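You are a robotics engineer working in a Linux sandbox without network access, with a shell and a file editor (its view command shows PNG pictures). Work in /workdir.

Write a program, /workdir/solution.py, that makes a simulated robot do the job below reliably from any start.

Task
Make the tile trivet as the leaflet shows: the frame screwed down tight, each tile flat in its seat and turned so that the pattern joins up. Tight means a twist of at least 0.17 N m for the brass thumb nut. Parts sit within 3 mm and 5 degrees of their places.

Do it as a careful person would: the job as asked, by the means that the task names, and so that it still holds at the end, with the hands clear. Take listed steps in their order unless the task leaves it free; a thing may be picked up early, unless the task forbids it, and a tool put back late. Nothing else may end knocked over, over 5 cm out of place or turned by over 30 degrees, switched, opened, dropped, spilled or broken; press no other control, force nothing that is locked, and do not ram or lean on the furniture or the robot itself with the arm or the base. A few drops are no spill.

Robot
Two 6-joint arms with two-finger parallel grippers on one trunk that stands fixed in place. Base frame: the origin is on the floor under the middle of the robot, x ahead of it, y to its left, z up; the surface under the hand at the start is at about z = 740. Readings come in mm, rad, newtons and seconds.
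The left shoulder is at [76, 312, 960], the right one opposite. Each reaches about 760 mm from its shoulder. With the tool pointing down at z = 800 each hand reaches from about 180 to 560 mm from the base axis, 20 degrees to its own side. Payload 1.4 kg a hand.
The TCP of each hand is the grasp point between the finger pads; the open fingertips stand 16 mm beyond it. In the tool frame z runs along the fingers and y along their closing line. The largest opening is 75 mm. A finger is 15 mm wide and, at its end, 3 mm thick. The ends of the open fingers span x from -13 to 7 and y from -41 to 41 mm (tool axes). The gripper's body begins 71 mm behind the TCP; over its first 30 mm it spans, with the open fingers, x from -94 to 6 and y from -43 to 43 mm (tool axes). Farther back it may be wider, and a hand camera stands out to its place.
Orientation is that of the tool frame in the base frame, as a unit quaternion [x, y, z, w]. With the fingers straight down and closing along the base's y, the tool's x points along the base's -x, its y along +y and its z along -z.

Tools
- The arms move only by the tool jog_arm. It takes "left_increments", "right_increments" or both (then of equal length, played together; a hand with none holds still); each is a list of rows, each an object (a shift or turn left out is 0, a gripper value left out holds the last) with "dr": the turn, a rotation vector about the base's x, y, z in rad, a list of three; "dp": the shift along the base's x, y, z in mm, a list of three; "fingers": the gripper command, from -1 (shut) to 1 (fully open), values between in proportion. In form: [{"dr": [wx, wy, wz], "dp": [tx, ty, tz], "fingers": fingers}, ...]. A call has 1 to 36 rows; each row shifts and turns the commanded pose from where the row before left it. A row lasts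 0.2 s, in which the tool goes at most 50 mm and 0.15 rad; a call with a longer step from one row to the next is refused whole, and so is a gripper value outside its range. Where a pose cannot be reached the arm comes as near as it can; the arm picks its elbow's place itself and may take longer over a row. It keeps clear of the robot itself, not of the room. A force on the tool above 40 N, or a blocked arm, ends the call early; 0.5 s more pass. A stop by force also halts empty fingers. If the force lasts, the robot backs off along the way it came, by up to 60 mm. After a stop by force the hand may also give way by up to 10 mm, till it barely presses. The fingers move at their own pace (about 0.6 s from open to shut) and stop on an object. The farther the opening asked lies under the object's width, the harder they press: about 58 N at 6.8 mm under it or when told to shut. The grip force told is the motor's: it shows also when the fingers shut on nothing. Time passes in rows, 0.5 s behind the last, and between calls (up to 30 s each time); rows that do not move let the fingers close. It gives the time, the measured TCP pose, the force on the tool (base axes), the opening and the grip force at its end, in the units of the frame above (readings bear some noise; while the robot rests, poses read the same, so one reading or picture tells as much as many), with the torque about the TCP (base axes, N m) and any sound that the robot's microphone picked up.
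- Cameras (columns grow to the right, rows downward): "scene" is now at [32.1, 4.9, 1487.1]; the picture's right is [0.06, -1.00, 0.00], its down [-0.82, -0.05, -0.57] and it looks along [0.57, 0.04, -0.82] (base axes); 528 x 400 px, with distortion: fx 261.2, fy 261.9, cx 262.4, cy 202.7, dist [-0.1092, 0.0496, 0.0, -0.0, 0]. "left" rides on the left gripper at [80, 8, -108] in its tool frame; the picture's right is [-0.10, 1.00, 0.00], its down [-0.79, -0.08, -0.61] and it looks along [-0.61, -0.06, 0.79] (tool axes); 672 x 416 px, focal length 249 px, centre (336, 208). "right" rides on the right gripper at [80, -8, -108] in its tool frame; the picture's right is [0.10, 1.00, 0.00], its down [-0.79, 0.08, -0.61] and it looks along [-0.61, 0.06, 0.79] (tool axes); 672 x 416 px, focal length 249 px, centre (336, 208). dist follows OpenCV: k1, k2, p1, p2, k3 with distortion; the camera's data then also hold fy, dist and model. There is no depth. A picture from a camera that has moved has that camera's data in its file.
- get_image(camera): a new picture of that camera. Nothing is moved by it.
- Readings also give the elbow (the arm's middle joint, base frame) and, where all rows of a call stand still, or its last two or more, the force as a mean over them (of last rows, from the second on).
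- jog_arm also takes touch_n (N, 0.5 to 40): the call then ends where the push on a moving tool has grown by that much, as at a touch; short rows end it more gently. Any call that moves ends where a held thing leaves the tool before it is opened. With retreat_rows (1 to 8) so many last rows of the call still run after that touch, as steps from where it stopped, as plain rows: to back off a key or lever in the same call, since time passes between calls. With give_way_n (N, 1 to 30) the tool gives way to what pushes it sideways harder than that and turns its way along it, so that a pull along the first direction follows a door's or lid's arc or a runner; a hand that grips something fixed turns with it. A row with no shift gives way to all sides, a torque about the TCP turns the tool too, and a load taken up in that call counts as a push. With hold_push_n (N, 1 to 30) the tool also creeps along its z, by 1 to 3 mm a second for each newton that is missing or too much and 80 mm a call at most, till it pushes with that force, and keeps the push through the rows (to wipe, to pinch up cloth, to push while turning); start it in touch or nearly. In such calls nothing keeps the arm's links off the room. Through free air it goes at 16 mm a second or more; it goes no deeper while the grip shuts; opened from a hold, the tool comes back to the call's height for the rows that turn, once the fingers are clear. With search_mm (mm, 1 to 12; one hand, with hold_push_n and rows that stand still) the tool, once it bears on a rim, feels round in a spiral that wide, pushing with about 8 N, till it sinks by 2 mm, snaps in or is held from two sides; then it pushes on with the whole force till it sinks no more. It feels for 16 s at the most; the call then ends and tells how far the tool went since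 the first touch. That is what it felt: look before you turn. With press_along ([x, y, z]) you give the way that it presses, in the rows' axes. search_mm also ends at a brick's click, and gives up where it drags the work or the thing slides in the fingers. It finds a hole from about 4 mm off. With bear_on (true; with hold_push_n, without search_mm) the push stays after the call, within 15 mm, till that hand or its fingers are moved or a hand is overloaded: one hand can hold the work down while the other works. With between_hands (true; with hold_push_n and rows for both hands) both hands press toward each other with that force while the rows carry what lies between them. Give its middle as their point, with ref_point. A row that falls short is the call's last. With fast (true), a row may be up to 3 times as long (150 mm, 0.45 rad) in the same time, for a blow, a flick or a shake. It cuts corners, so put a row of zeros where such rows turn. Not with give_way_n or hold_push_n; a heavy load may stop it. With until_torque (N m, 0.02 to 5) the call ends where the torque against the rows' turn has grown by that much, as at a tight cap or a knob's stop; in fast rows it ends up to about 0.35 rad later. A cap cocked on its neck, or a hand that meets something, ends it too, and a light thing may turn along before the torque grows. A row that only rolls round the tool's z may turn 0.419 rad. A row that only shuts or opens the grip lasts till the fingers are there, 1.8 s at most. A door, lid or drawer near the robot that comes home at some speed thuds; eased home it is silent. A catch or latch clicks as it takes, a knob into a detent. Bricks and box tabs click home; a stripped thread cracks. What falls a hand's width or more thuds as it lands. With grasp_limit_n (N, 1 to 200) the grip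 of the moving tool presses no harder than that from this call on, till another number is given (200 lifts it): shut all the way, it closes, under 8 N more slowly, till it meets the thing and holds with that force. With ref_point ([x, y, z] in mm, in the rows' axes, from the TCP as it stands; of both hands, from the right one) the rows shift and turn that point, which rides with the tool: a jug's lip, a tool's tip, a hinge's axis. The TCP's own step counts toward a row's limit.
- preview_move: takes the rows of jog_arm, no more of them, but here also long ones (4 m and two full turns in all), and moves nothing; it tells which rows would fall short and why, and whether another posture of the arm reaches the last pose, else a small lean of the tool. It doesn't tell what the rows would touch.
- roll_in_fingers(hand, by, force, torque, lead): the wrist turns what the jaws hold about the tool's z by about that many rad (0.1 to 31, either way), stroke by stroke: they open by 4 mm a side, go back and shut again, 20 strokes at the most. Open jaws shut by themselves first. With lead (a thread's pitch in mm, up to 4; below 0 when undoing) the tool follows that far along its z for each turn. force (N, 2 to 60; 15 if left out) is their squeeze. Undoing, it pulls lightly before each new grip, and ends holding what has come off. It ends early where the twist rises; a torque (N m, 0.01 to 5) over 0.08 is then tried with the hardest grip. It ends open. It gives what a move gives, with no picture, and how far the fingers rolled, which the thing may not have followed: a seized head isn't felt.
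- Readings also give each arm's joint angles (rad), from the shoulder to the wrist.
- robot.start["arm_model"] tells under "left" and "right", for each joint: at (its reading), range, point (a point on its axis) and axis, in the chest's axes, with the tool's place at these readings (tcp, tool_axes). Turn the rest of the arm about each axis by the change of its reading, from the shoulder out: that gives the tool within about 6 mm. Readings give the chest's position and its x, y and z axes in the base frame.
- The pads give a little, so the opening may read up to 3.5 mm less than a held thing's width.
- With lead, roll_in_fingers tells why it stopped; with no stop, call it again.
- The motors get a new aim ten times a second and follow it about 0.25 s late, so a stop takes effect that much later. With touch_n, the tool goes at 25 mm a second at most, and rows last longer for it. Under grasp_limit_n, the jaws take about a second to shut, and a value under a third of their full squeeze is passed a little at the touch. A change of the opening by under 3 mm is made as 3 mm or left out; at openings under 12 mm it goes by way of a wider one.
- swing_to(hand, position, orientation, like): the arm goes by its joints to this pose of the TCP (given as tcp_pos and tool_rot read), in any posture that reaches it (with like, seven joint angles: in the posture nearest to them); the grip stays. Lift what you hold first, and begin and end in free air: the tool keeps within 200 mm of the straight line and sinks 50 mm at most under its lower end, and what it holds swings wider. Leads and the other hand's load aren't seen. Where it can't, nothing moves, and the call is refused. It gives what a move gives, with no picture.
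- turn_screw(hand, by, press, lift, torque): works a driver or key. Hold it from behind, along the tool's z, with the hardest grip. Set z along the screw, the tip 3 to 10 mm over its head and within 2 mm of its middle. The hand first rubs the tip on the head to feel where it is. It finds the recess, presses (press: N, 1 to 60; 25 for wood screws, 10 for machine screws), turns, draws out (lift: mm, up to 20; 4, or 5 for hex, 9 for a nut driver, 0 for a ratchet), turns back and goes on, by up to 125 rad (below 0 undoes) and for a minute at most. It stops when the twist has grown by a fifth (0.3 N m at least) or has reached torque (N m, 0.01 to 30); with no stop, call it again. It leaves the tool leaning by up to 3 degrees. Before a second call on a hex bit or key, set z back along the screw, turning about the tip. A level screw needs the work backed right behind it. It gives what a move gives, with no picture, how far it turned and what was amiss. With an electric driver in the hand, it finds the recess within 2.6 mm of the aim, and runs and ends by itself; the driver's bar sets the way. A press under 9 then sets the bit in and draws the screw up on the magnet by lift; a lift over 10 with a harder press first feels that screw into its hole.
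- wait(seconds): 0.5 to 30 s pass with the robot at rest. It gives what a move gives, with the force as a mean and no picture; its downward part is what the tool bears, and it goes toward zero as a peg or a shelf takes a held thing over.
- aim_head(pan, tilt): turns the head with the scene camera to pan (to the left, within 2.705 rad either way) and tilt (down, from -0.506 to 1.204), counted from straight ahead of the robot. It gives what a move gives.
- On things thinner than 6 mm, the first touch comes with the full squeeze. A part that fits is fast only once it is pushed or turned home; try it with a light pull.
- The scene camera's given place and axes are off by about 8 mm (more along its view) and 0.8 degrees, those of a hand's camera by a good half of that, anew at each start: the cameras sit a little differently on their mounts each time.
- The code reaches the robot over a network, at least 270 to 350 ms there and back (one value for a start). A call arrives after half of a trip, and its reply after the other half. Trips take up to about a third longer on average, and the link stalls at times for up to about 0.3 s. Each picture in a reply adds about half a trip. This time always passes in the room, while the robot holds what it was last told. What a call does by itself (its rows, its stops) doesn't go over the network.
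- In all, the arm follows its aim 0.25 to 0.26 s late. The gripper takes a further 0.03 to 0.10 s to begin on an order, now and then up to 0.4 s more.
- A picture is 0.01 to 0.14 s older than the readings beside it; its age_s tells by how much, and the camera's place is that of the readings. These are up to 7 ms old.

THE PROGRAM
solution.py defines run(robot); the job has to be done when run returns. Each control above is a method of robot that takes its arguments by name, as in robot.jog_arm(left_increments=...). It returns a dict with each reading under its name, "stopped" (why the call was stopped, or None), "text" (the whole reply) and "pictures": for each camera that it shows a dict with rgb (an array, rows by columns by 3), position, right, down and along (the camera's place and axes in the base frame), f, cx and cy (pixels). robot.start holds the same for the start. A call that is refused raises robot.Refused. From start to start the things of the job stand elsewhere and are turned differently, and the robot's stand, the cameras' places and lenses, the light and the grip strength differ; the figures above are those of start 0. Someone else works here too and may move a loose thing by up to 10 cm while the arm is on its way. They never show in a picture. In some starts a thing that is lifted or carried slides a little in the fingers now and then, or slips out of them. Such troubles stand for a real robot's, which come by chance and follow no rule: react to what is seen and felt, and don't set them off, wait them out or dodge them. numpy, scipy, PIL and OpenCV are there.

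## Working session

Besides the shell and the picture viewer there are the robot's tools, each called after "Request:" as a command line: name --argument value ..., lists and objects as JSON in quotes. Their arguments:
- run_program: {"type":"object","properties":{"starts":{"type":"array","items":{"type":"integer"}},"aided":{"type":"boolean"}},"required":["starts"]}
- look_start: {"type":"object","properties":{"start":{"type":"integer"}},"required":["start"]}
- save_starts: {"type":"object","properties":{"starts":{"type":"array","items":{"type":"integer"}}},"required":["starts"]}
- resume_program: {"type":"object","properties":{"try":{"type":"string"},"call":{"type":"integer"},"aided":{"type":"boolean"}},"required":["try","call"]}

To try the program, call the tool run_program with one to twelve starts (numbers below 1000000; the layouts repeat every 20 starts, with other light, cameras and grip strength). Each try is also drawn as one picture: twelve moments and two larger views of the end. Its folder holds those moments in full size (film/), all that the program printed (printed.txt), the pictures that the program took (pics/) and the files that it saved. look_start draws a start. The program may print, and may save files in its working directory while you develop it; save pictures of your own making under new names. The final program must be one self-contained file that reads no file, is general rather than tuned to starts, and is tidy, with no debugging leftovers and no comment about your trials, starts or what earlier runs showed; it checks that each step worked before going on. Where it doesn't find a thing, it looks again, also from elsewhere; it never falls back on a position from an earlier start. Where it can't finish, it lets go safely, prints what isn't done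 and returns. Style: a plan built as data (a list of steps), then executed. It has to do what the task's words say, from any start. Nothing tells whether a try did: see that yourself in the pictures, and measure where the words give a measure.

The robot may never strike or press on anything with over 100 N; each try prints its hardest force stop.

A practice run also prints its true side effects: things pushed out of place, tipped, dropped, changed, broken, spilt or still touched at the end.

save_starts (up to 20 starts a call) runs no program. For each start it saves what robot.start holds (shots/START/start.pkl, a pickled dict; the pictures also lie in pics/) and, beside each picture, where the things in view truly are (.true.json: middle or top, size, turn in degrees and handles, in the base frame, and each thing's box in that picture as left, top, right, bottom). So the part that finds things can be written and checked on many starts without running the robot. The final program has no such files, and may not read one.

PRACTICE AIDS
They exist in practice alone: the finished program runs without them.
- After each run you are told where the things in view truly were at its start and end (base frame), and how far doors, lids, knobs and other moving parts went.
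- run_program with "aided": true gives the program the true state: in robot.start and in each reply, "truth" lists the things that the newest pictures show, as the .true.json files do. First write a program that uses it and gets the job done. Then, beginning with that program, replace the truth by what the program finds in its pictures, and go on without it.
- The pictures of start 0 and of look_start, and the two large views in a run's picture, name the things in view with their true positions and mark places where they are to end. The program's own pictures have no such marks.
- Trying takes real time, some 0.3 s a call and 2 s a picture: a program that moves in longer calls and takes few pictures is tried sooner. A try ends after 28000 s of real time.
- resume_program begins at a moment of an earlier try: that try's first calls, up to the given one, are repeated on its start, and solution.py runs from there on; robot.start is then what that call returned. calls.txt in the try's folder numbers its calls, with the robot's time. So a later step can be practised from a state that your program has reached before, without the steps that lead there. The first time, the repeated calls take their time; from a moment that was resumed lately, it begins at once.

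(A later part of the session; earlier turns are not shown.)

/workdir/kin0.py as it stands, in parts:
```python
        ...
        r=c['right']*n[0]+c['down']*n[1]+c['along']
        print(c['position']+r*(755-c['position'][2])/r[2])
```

View /workdir/v/a.png

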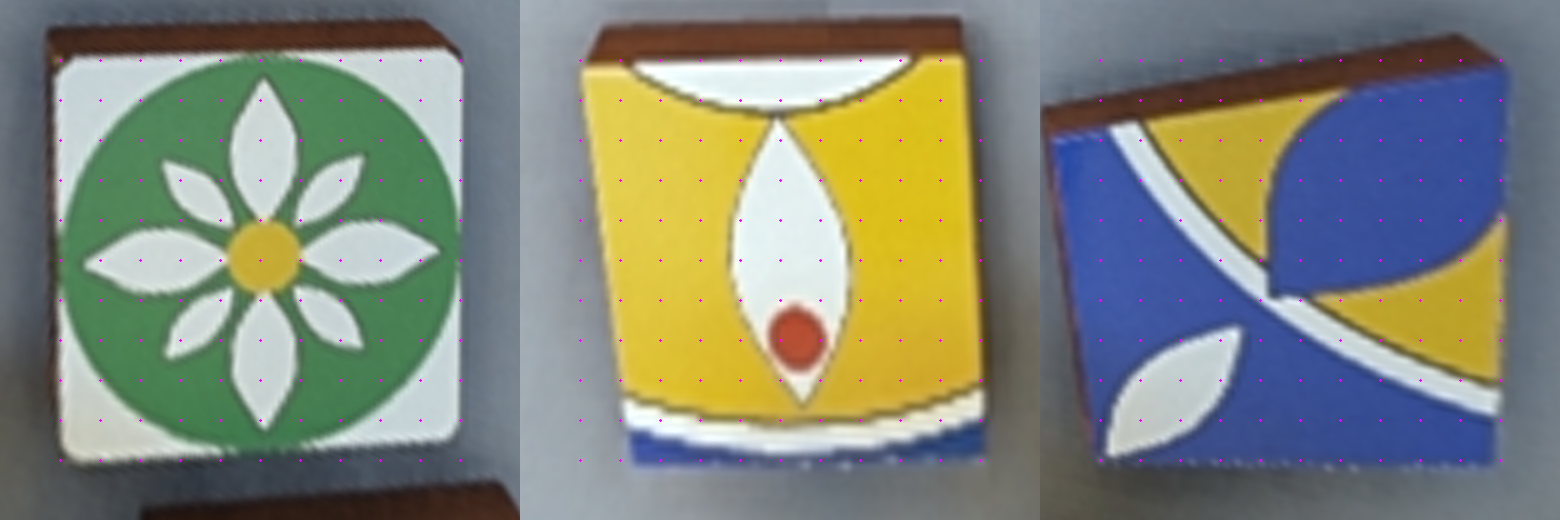

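View /workdir/v/b.png

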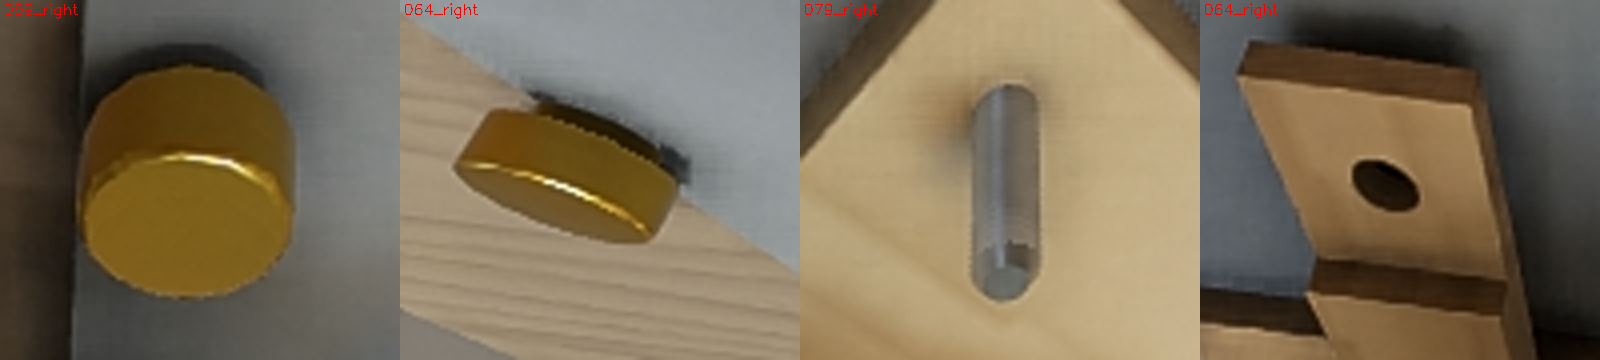

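```bash
cd /workdir; mkdir -p src; cat > src/a_base.py <<'E'
"""Builds the tile trivet: rails, thumb nuts and tiles, each guided by the hand cameras."""
import itertools
from dataclasses import dataclass, field

import cv2
import numpy as np
from numpy.lib.stride_tricks import sliding_window_view
from scipy.optimize import least_squares
from scipy.spatial import ConvexHull
from scipy.spatial.transform import Rotation

# ---------------------------------------------------------------- poses (4 x 4, mm)

DEG = np.pi / 180


def pose(p=(0, 0, 0), R=None):
    T = np.eye(4)
    T[:3, 3] = p
    if R is not None:
        T[:3, :3] = R
    return T


def shift(x=0.0, y=0.0, z=0.0):
    return pose((x, y, z))


def turn(x=0.0, y=0.0, z=0.0):
    return pose(R=cv2.Rodrigues(np.array([x, y, z], float))[0])


def inv(T):
    return pose(-T[:3, :3].T @ T[:3, 3], T[:3, :3].T)


def apply(T, points):
    return np.asarray(points, float) @ T[:3, :3].T + T[:3, 3]


def rotvec(R):
    return Rotation.from_matrix(R[:3, :3]).as_rotvec()


def gap(A, B):
    """Shift and turn that take pose B to pose A, in the axes that both are given in."""
    return np.r_[A[:3, 3] - B[:3, 3], rotvec(A[:3, :3] @ B[:3, :3].T)]


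def moved(T, d):
    """The inverse of gap: T shifted by d[:3] and turned about its own origin by d[3:]."""
    return pose(T[:3, 3] + d[:3], turn(*d[3:])[:3, :3] @ T[:3, :3])


def blend(A, B, t):
    return moved(A, gap(B, A) * t)


def yaw_of(T):
    return np.arctan2(T[1, 0] - T[0, 1], T[0, 0] + T[1, 1])


def tilt_of(T):
    return np.arccos(np.clip(T[2, 2], -1, 1))


def wrap(a, period=2 * np.pi):
    return (a + period / 2) % period - period / 2


def norm(v):
    return float(np.linalg.norm(v))

E
cat > src/c_render.py <<'E'

# ---------------------------------------------------------------- drawing models and fitting them to pictures


@dataclass
class Face:
    points: np.ndarray
    normal: np.ndarray
    colour: np.ndarray
    texture: np.ndarray = None


def hull_faces(points, colour, side_shade=0.55, top=None, texture=None):
    """The faces of the convex body round the points; the upward one may have its own look."""
    points = np.asarray(points, float)
    planes, faces = [], []
    for plane in ConvexHull(points).equations:
        if any(norm(plane - other) < 1e-4 for other in planes):
            continue
        planes.append(plane)
        n = plane[:3]
        ring = points[np.abs(points @ n + plane[3]) < 1e-4]
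        d = ring - ring.mean(0)
        ring = ring[np.argsort(np.arctan2(d @ np.cross(n, d[0]), d @ d[0]))]
        shade = side_shade + (1 - side_shade) * max(n[2], 0)
        is_top = n[2] > 0.999
        look = np.array(top if is_top and top is not None else colour, np.float32) * shade
        faces.append(Face(ring, n, look, texture if is_top else None))
    return faces


def box(xs, ys, zs, colour, **look):
    return hull_faces(list(itertools.product(xs, ys, zs)), colour, **look)


def circle(x, y, z, radius, count=16):
    a = np.arange(count) * 2 * np.pi / count
    return np.c_[x + radius * np.cos(a), y + radius * np.sin(a), np.full(count, z)]


def lathe(x, y, profile, colour, count=16, **look):
    return hull_faces(np.vstack([circle(x, y, z, r, count) for r, z in profile]), colour, **look)


def placed(T, faces):
    """The faces of a model, carried into another frame."""
    return [Face(apply(T, f.points), T[:3, :3] @ f.normal, f.colour,
                 None if f.texture is None else (f.texture[0], T @ f.texture[1])) for f in faces]


@dataclass
class View:
    """A picture without lens distortion; camera is where the readings put it."""
    rgb: np.ndarray
    K: np.ndarray
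    camera: np.ndarray
    clear: np.ndarray

    def project(self, points):
        p = np.asarray(points) @ self.K.T
        return p[..., :2] / np.maximum(p[..., 2:], 1e-3)

    def rays(self, pixels):
        pixels = np.asarray(pixels, float)
        return np.concatenate([pixels, np.ones(pixels.shape[:-1] + (1,))], -1) @ np.linalg.inv(self.K).T

    def crop(self, left, top, right, bottom, scale=1):
        """A part of the picture, made smaller by a whole factor."""
        h, w = self.clear.shape
        left, top = int(np.clip(left, 0, w - 8 * scale)), int(np.clip(top, 0, h - 8 * scale))
        cols = max(8, (int(min(right, w)) - left) // scale)
        rows = max(8, (int(min(bottom, h)) - top) // scale)
        part = np.s_[top:top + rows * scale, left:left + cols * scale]
        K = rescaled(self.K - [[0, 0, left], [0, 0, top], [0, 0, 0]], 1 / scale)
        rgb = cv2.resize(self.rgb[part], (cols, rows), interpolation=cv2.INTER_AREA)
        clear = cv2.resize(self.clear[part].astype(np.float32), (cols, rows), interpolation=cv2.INTER_AREA)
        return View(rgb, K, self.camera, clear > 0.99)


def rescaled(K, factor):
    return np.array([[factor, 0, (factor - 1) / 2], [0, factor, (factor - 1) / 2], [0, 0, 1]]) @ K


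def make_view(picture):
    K = np.array([[picture["f"], 0, picture["cx"]], [0, picture.get("fy", picture["f"]), picture["cy"]], [0, 0, 1]])
    rgb = np.asarray(picture["rgb"], np.float32)
    if picture.get("dist") is not None:
        rgb = cv2.undistort(rgb, K, np.asarray(picture["dist"], float))
    axes = np.column_stack([picture["right"], picture["down"], picture["along"]])
    camera = pose(picture["position"], Rotation.from_matrix(axes).as_matrix())
    return View(rgb, K, camera, np.ones(rgb.shape[:2], bool))


def clip_near(points, near=12.0):
    if points[:, 2].min() >= near:
        return points
    kept = []
    for a, b in zip(points, np.roll(points, -1, 0)):
        if a[2] >= near:
            kept.append(a)
        if (a[2] >= near) != (b[2] >= near):
            kept.append(a + (b - a) * (near - a[2]) / (b[2] - a[2]))
    return np.array(kept).reshape(-1, 3)


def render(view, bodies, fine, background):
    """Draws (pose in the camera's frame, faces) pairs.

    Gives the picture, and at fine times its size the inverse depth and the index of the body.
    """
    h, w = view.clear.shape
    K = rescaled(view.K, fine)
    K_inv = np.linalg.inv(K)
    size = np.array([w * fine, h * fine])
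    nearness = np.zeros(size[::-1], np.float32)
    label = np.zeros(size[::-1], np.int16)
    colours, owners, textured = [np.float32(background)], [-1], []
    for index, (T, faces) in enumerate(bodies):
        R, t = T[:3, :3], T[:3, 3]
        eye = -R.T @ t
        for face in faces:
            offset = face.normal @ (face.points[0] - eye)
            if offset > -0.05:
                continue
            points = clip_near(face.points @ R.T + t)
            if len(points) < 3:
                continue
            pixels = points @ K[:2].T / points[:, 2:]
            low = np.maximum(np.floor(pixels.min(0)), 0).astype(int)
            high = np.minimum(np.ceil(pixels.max(0)) + 1, size).astype(int)
            if (high <= low).any():
                continue
            part = np.s_[low[1]:high[1], low[0]:high[0]]
            u = np.arange(low[0], high[0], dtype=np.float32)
            v = np.arange(low[1], high[1], dtype=np.float32)[:, None]
            inside = convex_mask(pixels, u, v)
            a, b, c = np.float32(R @ face.normal @ K_inv / offset)
            near = a * u + (b * v + c)
            inside &= near > nearness[part]
            np.copyto(nearness[part], near, where=inside)
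            np.copyto(label[part], len(colours), where=inside)
            if face.texture is not None:
                textured.append((len(colours), part, low, face.texture[0], T @ face.texture[1]))
            colours.append(face.colour)
            owners.append(index)
    image = np.take(np.array(colours).clip(0, 255).astype(np.uint8), label, axis=0)
    for number, part, low, bitmap, T in textured:
        H = (K - [[0, 0, low[0]], [0, 0, low[1]], [0, 0, 0]]) @ T[:3, [0, 1, 3]]
        inside = label[part] == number
        drawn = cv2.warpPerspective(bitmap, H, inside.shape[::-1], borderMode=cv2.BORDER_REPLICATE)
        np.copyto(image[part], drawn, where=inside[..., None])
    image = cv2.resize(image, (w, h), interpolation=cv2.INTER_AREA).astype(np.float32)
    return image, nearness, np.take(np.array(owners, np.int8), label)


def convex_mask(corners, u, v):
    """Which pixels of the grid (u across, v down) lie in the convex polygon."""
    step = np.concatenate([corners[1:], corners[:1]]) - corners
    dv = np.where(np.abs(step[:, 1]) < 1e-9, 1e-9, step[:, 1])
    t = (v - corners[:, 1]) / dv
    crossing = corners[:, 0] + t * step[:, 0]
    hit = (t >= 0) & (t <= 1)
    first = np.where(hit, crossing, np.inf).min(1, keepdims=True).astype(np.float32)
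    last = np.where(hit, crossing, -np.inf).max(1, keepdims=True).astype(np.float32)
    return (u >= first) & (u <= last)


OPPONENT = np.float32([[0.33, 0.33, 0.33], [0.6, 0, -0.6], [-0.4, 0.8, -0.4]])


def opponent(rgb, blur):
    return cv2.GaussianBlur(cv2.transform(rgb, OPPONENT), (0, 0), blur)


def profiles(image, centres, normals, reach):
    """Slope of the colour along each normal, in steps of half a pixel."""
    steps = np.arange(-2 * reach - 1, 2 * reach + 2) * 0.5
    grid = (centres[:, None] + steps[:, None] * normals[:, None]).astype(np.float32)
    values = cv2.remap(image, grid, None, cv2.INTER_CUBIC, borderMode=cv2.BORDER_REPLICATE)
    return values[:, 2:] - values[:, :-2]


def edge_samples(drawn, spacing):
    """Points on the edges of a drawn picture, with the edges' normals."""
    gx = cv2.Sobel(drawn, cv2.CV_32F, 1, 0, scale=0.125)
    gy = cv2.Sobel(drawn, cv2.CV_32F, 0, 1, scale=0.125)
    ones = np.ones((1, 3), np.float32)
    xx, xy, yy = (cv2.transform(m, ones) for m in (gx * gx, gx * gy, gy * gy))
    energy = xx + yy
    h, w = (np.array(energy.shape) // spacing) * spacing
    cells = energy[:h, :w].reshape(h // spacing, spacing, w // spacing, spacing).swapaxes(1, 2)
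    cells = cells.reshape(h // spacing, w // spacing, -1)
    row, col = np.nonzero(cells.max(2) > 16)
    best = cells[row, col].argmax(1)
    v, u = row * spacing + best // spacing, col * spacing + best % spacing
    crest = energy[v, u] > 0.6 * cv2.dilate(energy, np.ones((3, 3)))[v, u]
    xx, xy, yy = (cv2.GaussianBlur(m, (0, 0), 1.2)[v, u] for m in (xx, xy, yy))
    straight = np.hypot(xx - yy, 2 * xy) > 0.6 * (xx + yy)
    angle = 0.5 * np.arctan2(2 * xy, xx - yy)
    keep = crest & straight
    return np.c_[u, v][keep].astype(float), np.c_[np.cos(angle), np.sin(angle)][keep]


def look_up(image, pixels):
    h, w = image.shape[:2]
    index = np.rint(pixels).astype(int)
    return image[np.clip(index[..., 1], 0, h - 1), np.clip(index[..., 0], 0, w - 1)]


def match_profiles(drawn, seen, centres, normals, reach, half=3):
    """For each edge point the three best shifts along its normal, and how well they match."""
    window = np.exp(-0.5 * (np.arange(-2 * half, 2 * half + 1) * 0.5 / (0.6 * half)) ** 2).astype(np.float32)
    model = profiles(drawn, centres, normals, half)
    real = profiles(seen, centres, normals, half + reach)
    weighted = model * window[:, None]
    dot = np.einsum("nkcs,nsc->nk", sliding_window_view(real, len(window), axis=1), weighted)
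    power = sliding_window_view((real ** 2).sum(2), len(window), axis=1) @ window
    own = (model * weighted).sum((1, 2))[:, None]
    score = dot / np.sqrt(own * (power + 0.02 * own + 8))
    before, at, after = score[:, :-2], score[:, 1:-1], score[:, 2:]
    peaks = np.where((at >= before) & (at > after), at, 0)
    order = np.argsort(-peaks, axis=1)[:, :3]
    before, at, after, peaks = (np.take_along_axis(m, order, 1) for m in (before, at, after, peaks))
    between = 0.5 * (before - after) / np.minimum(before - 2 * at + after, -1e-6)
    return (order + 1 + np.clip(between, -0.5, 0.5)) * 0.5 - reach, np.maximum(peaks, 0)


@dataclass
class Edges:
    """Edge points of a model (camera frame) and where the picture shows such edges."""
    pixels: np.ndarray
    normals: np.ndarray
    points: np.ndarray
    shifts: np.ndarray
    scores: np.ndarray


def find_edges(view, T, faces, others, reach, fine, background, spacing=3):
    drawn, nearness, owner = render(view, [(T, faces)] + list(others), fine, background)
    drawn = opponent(drawn, 0.9)
    pixels, normals = edge_samples(drawn, spacing)
    sides = (pixels[:, None] + np.array([-1.5, 0, 1.5])[:, None] * normals[:, None] + 0.5) * fine - 0.5
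    near = look_up(nearness, sides)
    front = near.argmax(1)[:, None]
    mine = np.take_along_axis(look_up(owner, sides), front, 1)[:, 0] == 0
    clear = cv2.erode(view.clear.astype(np.uint8), np.ones((5, 5)), borderValue=0)
    keep = mine & (look_up(clear, pixels) > 0)
    if keep.sum() < 8:
        return None
    pixels, normals = pixels[keep], normals[keep]
    points = view.rays(pixels) / near.max(1)[keep, None]
    shifts, scores = match_profiles(drawn, opponent(view.rgb, 0.6), pixels, normals, reach)
    scores = scores * (look_up(clear, pixels[:, None] + shifts[..., None] * normals[:, None]) > 0)
    return Edges(pixels, normals, points, shifts, scores)


def edge_jacobian(view, points, normals, origin):
    """Pixels along each normal for a shift of the body and a turn about its origin."""
    z = points[:, 2:]
    g = normals * [view.K[0, 0], view.K[1, 1]]
    g = np.c_[g, -(g * points[:, :2] / z).sum(1)] / z
    return np.c_[g, np.cross(points - origin, g)]


@dataclass
class Fit:
    """A pose in the camera's frame, its covariance, and the share of edge points that agree."""
    T: np.ndarray
    cov: np.ndarray
    agree: float = 0.0
    count: int = 0
    points: np.ndarray = None
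    hits: np.ndarray = None

    def spread(self, point=(0, 0, 0)):
        """Standard deviation (mm) of a point of the body, in its worst direction."""
        J = np.c_[np.eye(3), np.cross(self.T[:3, :3] @ np.asarray(point, float), np.eye(3))]
        return float(np.sqrt(np.linalg.eigvalsh(J @ self.cov @ J.T)[-1]))


def solve_edges(view, edges, T, expected, prior, reach):
    """The pose that agrees with most matched edges; prior is the information about expected."""
    local = apply(inv(T), edges.points)
    quality = edges.scores ** 4
    trust = min(1.0, (30 / len(local)) ** 0.5) / 0.45 ** 2
    for width in np.geomspace(max(reach * 0.6, 0.8), 0.6, 10):
        points = apply(T, local)
        slid = ((view.project(points) - edges.pixels) * edges.normals).sum(1)
        error = edges.shifts - slid[:, None]
        weight = quality * np.exp(-0.5 * (error / width) ** 2)
        weight /= weight.sum(1, keepdims=True) + 0.15
        J = edge_jacobian(view, points, edges.normals, T[:3, 3])
        scale = trust * (0.6 / width) ** 2
        information = scale * (J.T * weight.sum(1)) @ J + prior
        pull = scale * J.T @ (weight * error).sum(1) + prior @ gap(expected, T)
        T = moved(T, np.linalg.solve(information, pull))
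    hits = ((np.abs(error) < 1.0) & (edges.scores > 0.6)).any(1)
    return Fit(T, np.linalg.inv(information), float(hits.mean()), len(hits), local, hits)


def extent(view, T, faces, margin):
    points = apply(T, np.vstack([f.points for f in faces]))
    if points[:, 2].min() < 12:
        return 0, 0, view.clear.shape[1], view.clear.shape[0]
    pixels = view.project(points)
    return (*(pixels.min(0) - margin), *(pixels.max(0) + margin))


def loose_prior(mm, degrees):
    return np.diag(1 / np.r_[np.full(3, mm), np.full(3, degrees * DEG)] ** 2)


def fit(view, T, faces, prior, others=(), passes=((1, 5), (1, 3)), background=None, expected=None):
    """Moves a model (pose T in the camera's frame) till its edges lie on the picture's.

    Each pass gives the factor by which the picture is made smaller and the reach in its pixels.
    """
    expected = T if expected is None else expected
    result = Fit(T, np.linalg.inv(prior))
    for number, (scale, reach) in enumerate(passes):
        part = view.crop(*extent(view, result.T, faces, (reach + 6) * scale), scale)
        fine = 3 if number == len(passes) - 1 else 2
        spacing = 3 if part.clear.size > 6000 else 2
        edges = find_edges(part, result.T, faces, others, reach, fine, MAT if background is None else background, spacing)
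        if edges is None:
            return Fit(T, np.linalg.inv(prior))
        result = solve_edges(part, edges, result.T, expected, prior, reach)
    return result


def features(rgb, clear):
    """Colour edges of like strength whatever the light."""
    image = opponent(np.log(rgb + 25), 0.8) * np.float32([0.6, 1, 1])
    g = np.dstack([cv2.Sobel(image, cv2.CV_32F, 1, 0, scale=0.125), cv2.Sobel(image, cv2.CV_32F, 0, 1, scale=0.125)])
    g /= np.sqrt((g ** 2).sum(2, keepdims=True) + 0.03 ** 2)
    return g * cv2.erode(clear.astype(np.uint8), np.ones((3, 3)))[..., None]


def correlate(image, template):
    return sum(cv2.matchTemplate(np.ascontiguousarray(image[..., c:c + 3]), np.ascontiguousarray(template[..., c:c + 3]),
                                 cv2.TM_CCORR) for c in (0, 3))


def search(view, T, faces, reach, scale, spins=(0,)):
    """Swings a model about the camera to where, within reach pixels, it looks most like the picture."""
    part = view.crop(*extent(view, T, faces, reach + 4 * scale), scale)
    pad = reach // scale
    seen = np.pad(features(part.rgb, part.clear), ((pad, pad), (pad, pad), (0, 0)))
    best = (-1, T)
    for spin in spins:
        trial = T @ turn(z=spin)
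        drawn, _, owner = render(part, [(trial, faces)], 2, MAT)
        if owner.max() < 0:
            continue
        template = features(drawn, np.ones_like(part.clear))
        score = correlate(seen, template) / ((template ** 2).sum() + 1e-6)
        v, u = np.unravel_index(score.argmax(), score.shape)
        if score[v, u] > best[0]:
            centre = np.argwhere(owner == 0).mean(0)[::-1] / 2
            a, b = (r / norm(r) for r in part.rays([centre, centre + [u - pad, v - pad]]))
            best = (score[v, u], turn(*np.cross(a, b)) @ trial)
    return best[1]

E
cat > models0.py <<'E'
MAT=(150,155,165)
G=dict(half=103,thick=8,pitch=52.5,ribw=2,ribh=2,ribl=65,stud=91,studr=2.6,studh=18,studc=1.5,
 jx=10,jw=14,jy=60,jh=6,jx2=10,jw2=14,
 rl=103,rw=12,rh=11,lap=78,laph=5.5,hole=91,holer=3.3,
 nr=12,nh=16,nc=4,ncr=10,nb=1,
 th=12,c0=52.0,r1=34,r2=71,r3=75,ea=-18,eb=17.5,ew=7.5,ed=8.5,edr=3.7,ca=34,cb=75,cw=12,cc=82,cd=108,cx=5.5,lp=1.0,
 mg=24.8,ma=4,mb=22.5,mw=4,mc=5.5,md=17.5,mx=2.6,my=4.5,mch=2,size=25,msize=25)
WOOD=(222,200,150);RIB=(200,195,190);STEEL=(150,148,150);PINE=(215,170,110);WALNUT=(100,62,52);BRASS=(165,120,25)
WHITE=(230,230,228);YELLOW=(225,185,35);BLUE=(45,70,160);GREEN=(65,135,80);RED=(185,65,45);CLAY=(135,65,40)
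def m_board(g):
    h=g['half'];f=box((-h,h),(-h,h),(-g['thick'],0),WOOD,side_shade=.5)
    for s in(-.5,.5):
        c=s*g['pitch'];w=g['ribw']/2;l=g['ribl']
        f+=box((c-w,c+w),(-l,l),(0,g['ribh']),RIB,side_shade=.4)+box((-l,l),(c-w,c+w),(0,g['ribh']),RIB,side_shade=.4)
    for a in(-1,1):
        for b in(-1,1):
            r=g['studr'];f+=lathe(a*g['stud'],b*g['stud'],[(r,0),(r,g['studh']-g['studc']),(r-.8,g['studh'])],STEEL,12,side_shade=.8)
            f+=box((a*h,a*(h+g['jx'])),(b*g['jy']-g['jw'],b*g['jy']+g['jw']),(-g['thick'],g['jh']-g['thick']),PINE)
        f+=box((-g['jw2'],g['jw2']),(a*h,a*(h+g['jx2'])),(-g['thick'],g['jh']-g['thick']),PINE)
    return f
def m_rail(g,dark):
    c=WALNUT if dark else PINE;w=(-g['rw'],g['rw']);H=g['rh']
    f=box((-g['lap'],g['lap']),w,(0,H),c);z=(g['laph'],H) if dark else (0,g['laph'])
    for s in(-1,1):
        f+=box((s*g['lap'],s*g['rl']),w,z,c)
        f.append(Face(circle(s*g['hole'],0,z[1]+.05,g['holer']),np.array([0,0,1.]),np.float32(c)*.3))
    return f
def m_nut(g):
    r=g['nr'];return lathe(0,0,[(r,g['nc']),(r,g['nh']-g['nb']),(r-g['nb'],g['nh'])],BRASS,24,side_shade=.65)+lathe(0,0,[(g['ncr'],0),(g['ncr'],g['nc'])],BRASS,side_shade=.3)
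def tex(g,kind,n=8):
    im=np.zeros((52*n,52*n,3),np.uint8)
    def fill(p,c,line=False):
        q=[np.int32(np.rint(((p[:,:2]+26)*n-.5)*16))]
        cv2.fillPoly(im,q,c,cv2.LINE_AA,4)
        if line: cv2.polylines(im,q,True,(90,80,60),1,cv2.LINE_AA,4)
    def disc(x,y,r,c,line=False): fill(circle(x,y,0,r,180),c,line)
    def leaf(x,y,ang,a,b,w,c):
        t=np.linspace(0,1,40);u=a+(b-a)*t;v=w*np.abs(np.sin(np.pi*t))**g['lp']
        p=np.r_[np.c_[u,v],np.c_[u,-v][::-1]];C,S=np.cos(ang),np.sin(ang)
        fill(p@np.array([[C,S],[-S,C]])+[x,y],c,True)
    if kind=='middle':
        im[:]=WHITE;disc(0,0,g['mg'],GREEN)
        for k in range(4):
            leaf(0,0,k*np.pi/2,g['ma'],g['mb'],g['mw'],WHITE);leaf(0,0,(k+.5)*np.pi/2,g['mc'],g['md'],g['mx'],WHITE)
        disc(0,0,g['my'],YELLOW)
    else:
        x=-g['c0'];y=x if kind=='corner' else 0
        im[:]=BLUE;disc(x,y,g['r3'],WHITE);disc(x,y,g['r2'],YELLOW,True);disc(x,y,g['r1'],WHITE,True)
        if kind=='edge': leaf(0,0,0,g['ea'],g['eb'],g['ew'],WHITE);disc(g['ed'],0,g['edr'],RED)
        else: leaf(x,y,np.pi/4,g['ca'],g['cb'],g['cw'],BLUE);leaf(x,y,np.pi/4,g['cc'],g['cd'],g['cx'],WHITE)
    return im,np.array([[1/n,0,0,.5/n-26],[0,1/n,0,.5/n-26],[0,0,1,0],[0,0,0,1]])
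def m_tile(g,kind):
    s=g['msize' if kind=='middle' else 'size'];c=g['mch'] if kind=='middle' else 0
    pts={(a*u,b*v,z) for a in(-1,1) for b in(-1,1) for u,v in((s,s-c),(s-c,s)) for z in(0,-g['th'])}
    return hull_faces(list(pts),CLAY,texture=tex(g,kind))
def model(g,name):
    if name=='board': return m_board(g)
    if name in('light','dark'): return m_rail(g,name=='dark')
    if name=='nut': return m_nut(g)
    return m_tile(g,name)
def overlay(view,bodies,fits=()):
    d,_,own=render(view,bodies,2,MAT)
    im=cv2.resize(view.rgb,None,fx=2,fy=2,interpolation=cv2.INTER_CUBIC).clip(0,255).astype(np.uint8)[:,:,::-1].copy()
    for f in fits:
        if f.points is None: continue
        for p,h in zip(view.project(apply(f.T,f.points)),f.hits):
            cv2.circle(im,(int(p[0]*2+1),int(p[1]*2+1)),1,(0,200,0) if h else (0,0,255),-1)
    return im
def crude_mask(v,hand):
    m=np.ones(v.clear.shape,np.uint8); dark=(cv2.GaussianBlur(v.rgb,(0,0),1).max(2)<75)&(np.ptp(v.rgb,axis=2)<18)
    dark[:150]=0; n,l=cv2.connectedComponents(dark.astype(np.uint8))
    ids=set(np.unique(l[300:330,200:470]))-{0}
    m=cv2.dilate(np.isin(l,list(ids)).astype(np.uint8),np.ones((5,5)))==0; m[290:]=0
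    v.clear=m; return v
E
cat > t.py <<'E'
exec(open('src/a_base.py').read()+open('src/c_render.py').read()+open('models0.py').read())
import pickle,time
np.set_printoptions(precision=2,suppress=True,linewidth=150)
B=m_board(G); W=shift(533,35,756); out=[]; ims=[]
for run in ['003_start0','005_start20']:
  for i,(n,k,o) in enumerate(pickle.load(open(f'runs/{run}/log.pkl','rb'))):
    if n!='get_image' or k['camera']=='scene': continue
    v=crude_mask(make_view(o['pictures'][k['camera']]),0); T=inv(v.camera)@W
    t=time.time(); T=search(v,T,B,48,4,spins=np.radians([-4,0,4]))
    f=fit(v,T,B,loose_prior(20,5),passes=((4,5),(2,6),(2,4),(1,4),(1,3)))
    d=gap(v.camera@f.T,W)
    print(run,i,k['camera'],'%.2f'%f.agree,f.count,d[:3],d[3:]/DEG,'%.2f'%f.spread(),'%.2fs'%(time.time()-t))
    ims.append(overlay(v,[(f.T,B)],[f])[:560])
cv2.imwrite('v/a.png',np.vstack([ims[7],ims[8]]))
E
python3 t.py
```

```text
003_start0 1 left 0.99 498 [ -5.41 -17.65   0.15] [-1.25  1.21 -0.51] 0.62 0.09s
003_start0 5 left 0.00 0 [0. 0. 0.] [0. 0. 0.] 20.00 0.01s
003_start0 7 left 0.00 0 [ 0.  0. -0.] [0. 0. 0.] 20.00 0.01s
003_start0 9 left 0.00 0 [-0.  0.  0.] [0. 0. 0.] 20.00 0.01s
003_start0 11 left 0.00 0 [0. 0. 0.] [0. 0. 0.] 20.00 0.01s
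003_start0 13 left 0.00 0 [ 0. -0.  0.] [0. 0. 0.] 20.00 0.01s
003_start0 15 left 0.80 450 [ -2.2  -15.07   2.18] [-1.08  1.34 -0.58] 0.27 0.13s
003_start0 17 left 0.89 1011 [ -0.89 -14.44   3.42] [-1.53  1.09 -0.5 ] 0.11 0.10s
003_start0 19 left 0.86 787 [ -1.52 -11.48   3.49] [-1.49  1.05  0.02] 0.16 0.11s
003_start0 21 left 0.93 620 [ -1.02 -12.05   6.07] [-1.57  0.39  0.05] 0.41 0.09s
003_start0 23 left 0.91 475 [-4.67 -9.44 10.37] [-1.74  1.37 -1.13] 0.97 0.07s
003_start0 25 left 1.00 432 [ -1.52 -14.22  11.35] [-1.3   0.04  0.12] 1.64 0.08s
003_start0 27 right 0.97 864 [ 4.07 -6.29 20.42] [ 2.37 -2.31  0.57] 0.35 0.09s
003_start0 29 right 0.95 590 [-0.28 -7.86 19.92] [ 2.66 -2.26 -0.06] 0.43 0.09s
003_start0 31 right 0.89 967 [-1.53 -6.38 21.6 ] [ 3.43 -1.87  0.1 ] 0.11 0.11s
003_start0 33 right 0.33 151 [-89.61 -61.91  33.37] [19.73 11.95 19.75] 8.07 0.05s
003_start0 35 right 0.23 163 [-70.91 -22.32 -46.29] [-10.    -1.73  13.45] 10.94 0.06s
005_start20 4 left 0.87 505 [-1.05  0.46  7.24] [-1.69  1.28 -0.56] 0.85 0.07s
005_start20 8 left 0.91 199 [-8.72  8.62 15.43] [-2.81  1.36 -2.16] 3.88 0.06s
005_start20 12 left 0.88 892 [ 2.65 -4.51  0.58] [-1.42  0.98  0.25] 0.24 0.11s
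005_start20 16 left 0.84 1086 [ 1.64 -4.89  1.68] [-1.11  1.24 -0.74] 0.22 0.11s
005_start20 20 left 0.73 1210 [ 3.67 -9.4  -0.23] [-1.41  0.69 -0.56] 0.14 0.11s
005_start20 24 left 0.79 1180 [ 4.69 -8.57  0.94] [-1.48  1.13 -0.47] 0.11 0.12s
005_start20 28 left 0.45 1124 [-7.08 -7.44  2.74] [-0.16  0.32  0.37] 0.16 0.12s
005_start20 32 left 0.89 890 [ 3.11 -7.84 -1.8 ] [-1.49  1.25  0.08] 0.10 0.11s
005_start20 36 left 0.97 769 [ 1.22 -9.51 -0.36] [-1.69  1.1   0.2 ] 0.16 0.10s
005_start20 40 left 0.95 403 [  1.82 -11.89   0.57] [-1.59  1.64 -0.5 ] 0.36 0.08s
005_start20 46 right 0.51 198 [ -8.2  -75.59  20.33] [-1.15 -4.13 -4.98] 6.17 0.05s
005_start20 50 right 0.87 768 [-4.74 -4.72 23.28] [ 2.42 -1.97  1.43] 0.61 0.08s
005_start20 54 right 0.86 449 [-2.92 -0.92 22.06] [ 3.23 -2.24  0.83] 0.64 0.08s
005_start20 58 right 0.88 839 [ 3.95  1.56 16.  ] [ 3.51 -2.44  0.13] 0.25 0.10s
005_start20 62 right 0.75 1175 [-2.08  5.98 14.45] [ 3.54 -1.9   1.19] 0.12 0.12s
005_start20 66 right 0.97 737 [ 4.36  8.8  12.29] [ 3.84 -1.42 -0.04] 0.22 0.11s
005_start20 70 right 0.94 790 [10.43  4.68 18.16] [ 2.94 -2.21  0.19] 0.39 0.10s
```

View /workdir/v/a.png

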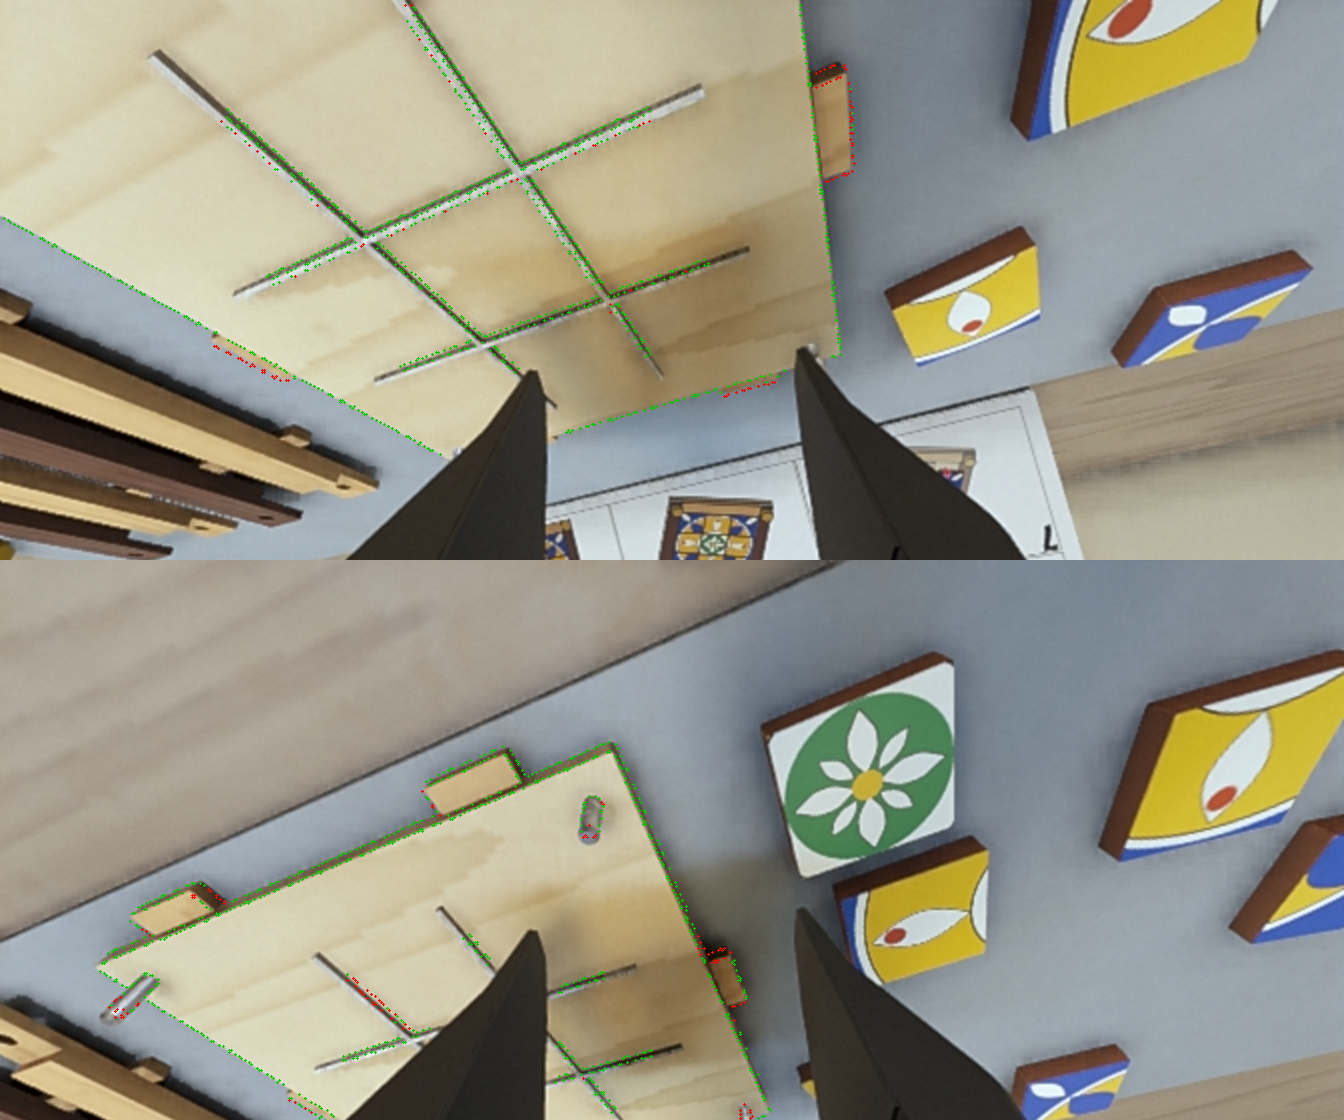

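```bash
cd /workdir; cat > calib.py <<'E'
def calibrate(G,name,items,params,iters=4,step=.4,others=None,minagree=.6,prior=None,mk=None):
    """items: list of [view,T]"""
    mk=mk or (lambda g:model(g,name))
    for it in range(iters):
        M=mk(G); Ms=[mk(dict(G,**{p:G[p]+step*(.2 if p=='lp' else 1)})) for p in params]
        n=len(params); A=np.eye(n)*2.; b=np.zeros(n); ag=[]
        for item in items:
            v,T=item[:2]; pr=prior if prior is not None else loose_prior(10,3)
            f=fit(v,T,M,pr,passes=((1,4),(1,3)),expected=item[2] if len(item)>2 else None); item[1]=T=f.T
            if f.agree<minagree: continue
            ag.append(f.agree)
            part=v.crop(*extent(v,T,M,12)); e=find_edges(part,T,M,(),4,3,MAT,2)
            d0=opponent(render(part,[(T,M)],3,MAT)[0],.9)
            D=[]
            for Mp in Ms:
                s,sc=match_profiles(d0,opponent(render(part,[(T,Mp)],3,MAT)[0],.9),e.pixels,e.normals,3)
                k=np.argmax(sc*np.exp(-s**2/8),1); D.append(s[np.arange(len(s)),k]/(step))
            w=e.scores**4*np.exp(-e.shifts**2/(2*(2 if it<2 else 1)**2)); k=w.argmax(1); r=e.shifts[np.arange(len(k)),k]; w=w.max(1)
            J=np.c_[edge_jacobian(part,e.points,e.normals,T[:3,3]),np.array(D).T]
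            H=(J.T*w)@J; g=J.T@(w*r); H[:6,:6]+=pr
            S=H[6:,:6]@np.linalg.inv(H[:6,:6]); A+=H[6:,6:]-S@H[:6,6:]; b+=g[6:]-S@g[:6]
        d=np.clip(np.linalg.solve(A,b),-1.5,1.5)
        for p,x in zip(params,d): G[p]=round(float(G[p]+x*(.2 if p=='lp' else 1)),2)
    print(name,len(ag),'agree %.3f'%np.mean(ag),{p:G[p] for p in params}); print('   last step',dict(zip(params,d.round(2).tolist())))
E
cat > t.py <<'E'
exec(open('src/a_base.py').read()+open('src/c_render.py').read()+open('models0.py').read()+open('calib.py').read())
import pickle,time
np.set_printoptions(precision=2,suppress=True,linewidth=150)
G.update(ribl=70,studh=20,jx2=9)
B=m_board(G); W=shift(533,35,756); items=[]; allv=[]
for run in ['003_start0','005_start20']:
  for i,(n,k,o) in enumerate(pickle.load(open(f'runs/{run}/log.pkl','rb'))):
    if n!='get_image' or k['camera']=='scene': continue
    v=crude_mask(make_view(o['pictures'][k['camera']]),0); T=inv(v.camera)@W
    T=search(v,T,B,48,4,spins=np.radians([-4,0,4]))
    f=fit(v,T,B,loose_prior(20,5),passes=((4,5),(2,6),(2,4),(1,4),(1,3)))
    if f.agree>.7 and f.count>400: items.append([v,f.T]); allv.append((items[-1],o['truth']))
P=['thick','pitch','ribw','ribh','ribl','stud','studr','studh','jx','jw','jy','jh','jx2','jw2']
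calibrate(G,'board',items,P,iters=6)
pickle.dump((G,allv),open('cal1.pkl','wb'))
print(allv[0][1][:2])
E
time python3 t.py
```

```text
board 24 agree 0.953 {'thick': 9.1, 'pitch': 53.16, 'ribw': 1.77, 'ribh': 2.8, 'ribl': 71.48, 'stud': 90.94, 'studr': 2.9, 'studh': 21.03, 'jx': 9.49, 'jw': 13.99, 'jy': 60.01, 'jh': 5.93, 'jx2': 9.59, 'jw2': 14.04}
   last step {'thick': -0.0, 'pitch': 0.01, 'ribw': -0.03, 'ribh': -0.01, 'ribl': 0.14, 'stud': 0.0, 'studr': 0.0, 'studh': 0.01, 'jx': 0.0, 'jw': 0.0, 'jy': -0.0, 'jh': 0.0, 'jx2': 0.0, 'jw2': -0.0}
[{'name': 'light frame rail', 'centre': [533.0, -143.0, 760.0], 'size': [206.0, 24.0, 11.0], 'yaw': 0.0, 'tilt': 0, 'foot_top_z': [755.0, 766.0]}, {'name': 'light frame rail', 'centre': [533.0, -255.0, 760.0], 'size': [206.0, 24.0, 11.0], 'yaw': 0.0, 'tilt': 0, 'foot_top_z': [755.0, 766.0]}]
real	0m50.408s
user	0m50.263s
sys	0m0.842s
```

```bash
cd /workdir; cat > t.py <<'E'
exec(open('src/a_base.py').read()+open('src/c_render.py').read()+open('models0.py').read()+open('calib.py').read())
import pickle,time
np.set_printoptions(precision=2,suppress=True,linewidth=150)
G,allv=pickle.load(open('cal1.pkl','rb'))
W=shift(533,35,757)
its={}
for (v,T),truth in allv:
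    C=T@inv(W)
    for t in truth:
        name=t['name'].split()[0].replace('brass','nut'); c=np.array(t['centre'])
        if t['tilt']: continue
        z=t['foot_top_z'][1 if 'tile' in t['name'] else 0]
        To=C@shift(c[0],c[1],z)@turn(z=t['yaw']*DEG)
        px=v.project(To[:3,3])
        if not(10<px[0]<660 and 10<px[1]<280) or not look_up(v.clear,px) or norm(To[:3,3])>(330 if 'rail' in t['name'] else 260): continue
        M=model(G,name)
        if name in('edge','corner'):
            fs=[fit(v,search(v,To@turn(z=k*np.pi/2),M,12,1),M,loose_prior(8,3)) for k in range(4)]
            k=np.argmax([f.agree for f in fs]); f=fs[k]
        else: k=0; f=fit(v,search(v,To,M,10,1),M,loose_prior(8,.5 if name=='nut' else 3),expected=To)
        d=gap(inv(C)@f.T,inv(C)@To@turn(z=k*np.pi/2))
        if f.agree>.5 and f.count>40: its.setdefault(name,[]).append([v,f.T,To@turn(z=k*np.pi/2),C,t])
        if len(its.get(name,[]))<4: print(name,k,'%.2f'%f.agree,f.count,d[:3],d[3:]/DEG)
print({k:len(v) for k,v in its.items()})
pr=loose_prior(20,.5)
calibrate(G,'edge',its['edge'],['th','r1','r2','r3','ea','eb','ew','ed','edr','lp'],prior=pr,minagree=.5)
calibrate(G,'corner',its['corner'],['r2','r3','ca','cb','cw','cc','cd','cx'],prior=pr,minagree=.5)
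calibrate(G,'middle',its['middle'],['mg','ma','mb','mw','mc','md','mx','my','mch'],prior=pr,minagree=.5)
calibrate(G,'light',its['light'],['rw','rh','lap','laph','hole','holer'],prior=pr,minagree=.5)
calibrate(G,'nut',its['nut'],['nh','nc','ncr','nb'],prior=pr,minagree=.5)
for n,l in its.items():
    d=np.array([gap(inv(C)@T,inv(C)@To) for v,T,To,C,t in l]); print(n,np.median(d,0)*[1,1,1,57,57,57],d.std(0)*[1,1,1,57,57,57])
pickle.dump((G,its),open('cal2.pkl','wb'))
E
time python3 t.py
```

```text
light 0 0.44 289 [ 2.6   6.48 -2.41] [-1.28  0.17 -0.3 ]
edge 1 0.32 272 [-2.46  5.54  4.21] [1.21 6.24 1.35]
edge 1 0.99 215 [ 2.91 11.43 -2.78] [ 0.57 -1.42 -0.11]
middle 0 0.98 451 [ 0.51  9.97 -1.85] [-0.52 -0.37  0.05]
edge 1 0.86 389 [ 2.12 12.29 -3.98] [ 0.01 -1.58 -0.62]
edge 1 0.84 193 [ 1.12 10.12 -2.52] [ 0.29 -0.14  0.18]
middle 0 0.99 319 [ 0.56  9.77 -1.94] [ 0.23 -0.54  0.16]
corner 0 0.94 325 [ 1.27 12.31 -3.56] [0.94 0.25 0.29]
middle 0 0.99 486 [ 0.17  8.58 -2.05] [ 0.13 -0.15  0.34]
corner 0 0.88 300 [-0.19 10.54 -2.31] [ 0.13 -0.42  0.13]
corner 0 0.94 231 [-1.3   9.72 -0.09] [-0.97  0.5  -0.48]
light 0 0.89 323 [-2.41  7.38  4.45] [-2.22  1.61  0.51]
light 0 0.88 179 [-8.74 11.61  6.72] [ 0.78 -0.46  0.11]
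dark 0 0.80 184 [-1.04  9.18  3.56] [-0.1   2.25  0.21]
dark 0 0.91 194 [-6.2   9.26 -3.56] [-0.35  0.26 -0.16]
light 0 0.86 251 [-0.19  9.62  0.12] [ 0.31 -0.68 -0.27]
light 0 0.15 259 [ 1.28 -1.76 -3.54] [ 0.05 -0.44  0.75]
dark 0 0.69 202 [ 0.16 10.33 -2.14] [ 0.03  0.57 -0.07]
{'edge': 19, 'middle': 5, 'corner': 5, 'light': 8, 'dark': 9}
edge 19 agree 0.977 {'th': 11.17, 'r1': 32.73, 'r2': 71.59, 'r3': 75.21, 'ea': -18.88, 'eb': 17.24, 'ew': 8.2, 'ed': 8.48, 'edr': 3.9, 'lp': 0.99}
   last step {'th': -0.0, 'r1': -0.01, 'r2': -0.0, 'r3': 0.01, 'ea': -0.2, 'eb': 0.16, 'ew': 0.03, 'ed': 0.01, 'edr': 0.01, 'lp': 0.24}
corner 5 agree 0.987 {'r2': 70.99, 'r3': 74.47, 'ca': 36.71, 'cb': 73.23, 'cw': 12.03, 'cc': 78.1, 'cd': 107.37, 'cx': 5.77}
   last step {'r2': 0.0, 'r3': -0.01, 'ca': 0.22, 'cb': -0.04, 'cw': -0.01, 'cc': -0.13, 'cd': 0.02, 'cx': -0.0}
middle 5 agree 0.994 {'mg': 24.58, 'ma': 3.43, 'mb': 22.19, 'mw': 4.21, 'mc': 4.93, 'md': 17.73, 'mx': 2.55, 'my': 4.48, 'mch': 1.31}
   last step {'mg': 0.01, 'ma': 0.01, 'mb': -0.0, 'mw': 0.0, 'mc': 0.02, 'md': -0.02, 'mx': 0.0, 'my': 0.0, 'mch': -0.03}
light 8 agree 0.798 {'rw': 12.16, 'rh': 12.44, 'lap': 78.45, 'laph': 6.8, 'hole': 91.03, 'holer': 3.52}
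   last step {'rw': -0.01, 'rh': 0.26, 'lap': -0.0, 'laph': 0.28, 'hole': 0.01, 'holer': 0.01}Traceback (most recent call last):
  File "/workdir/t.py", line 30, in <module>
    calibrate(G,'nut',its['nut'],['nh','nc','ncr','nb'],prior=pr,minagree=.5)
                      ~~~^^^^^^^
KeyError: 'nut'

real	0m13.516s
user	0m13.520s
sys	0m0.420s
```

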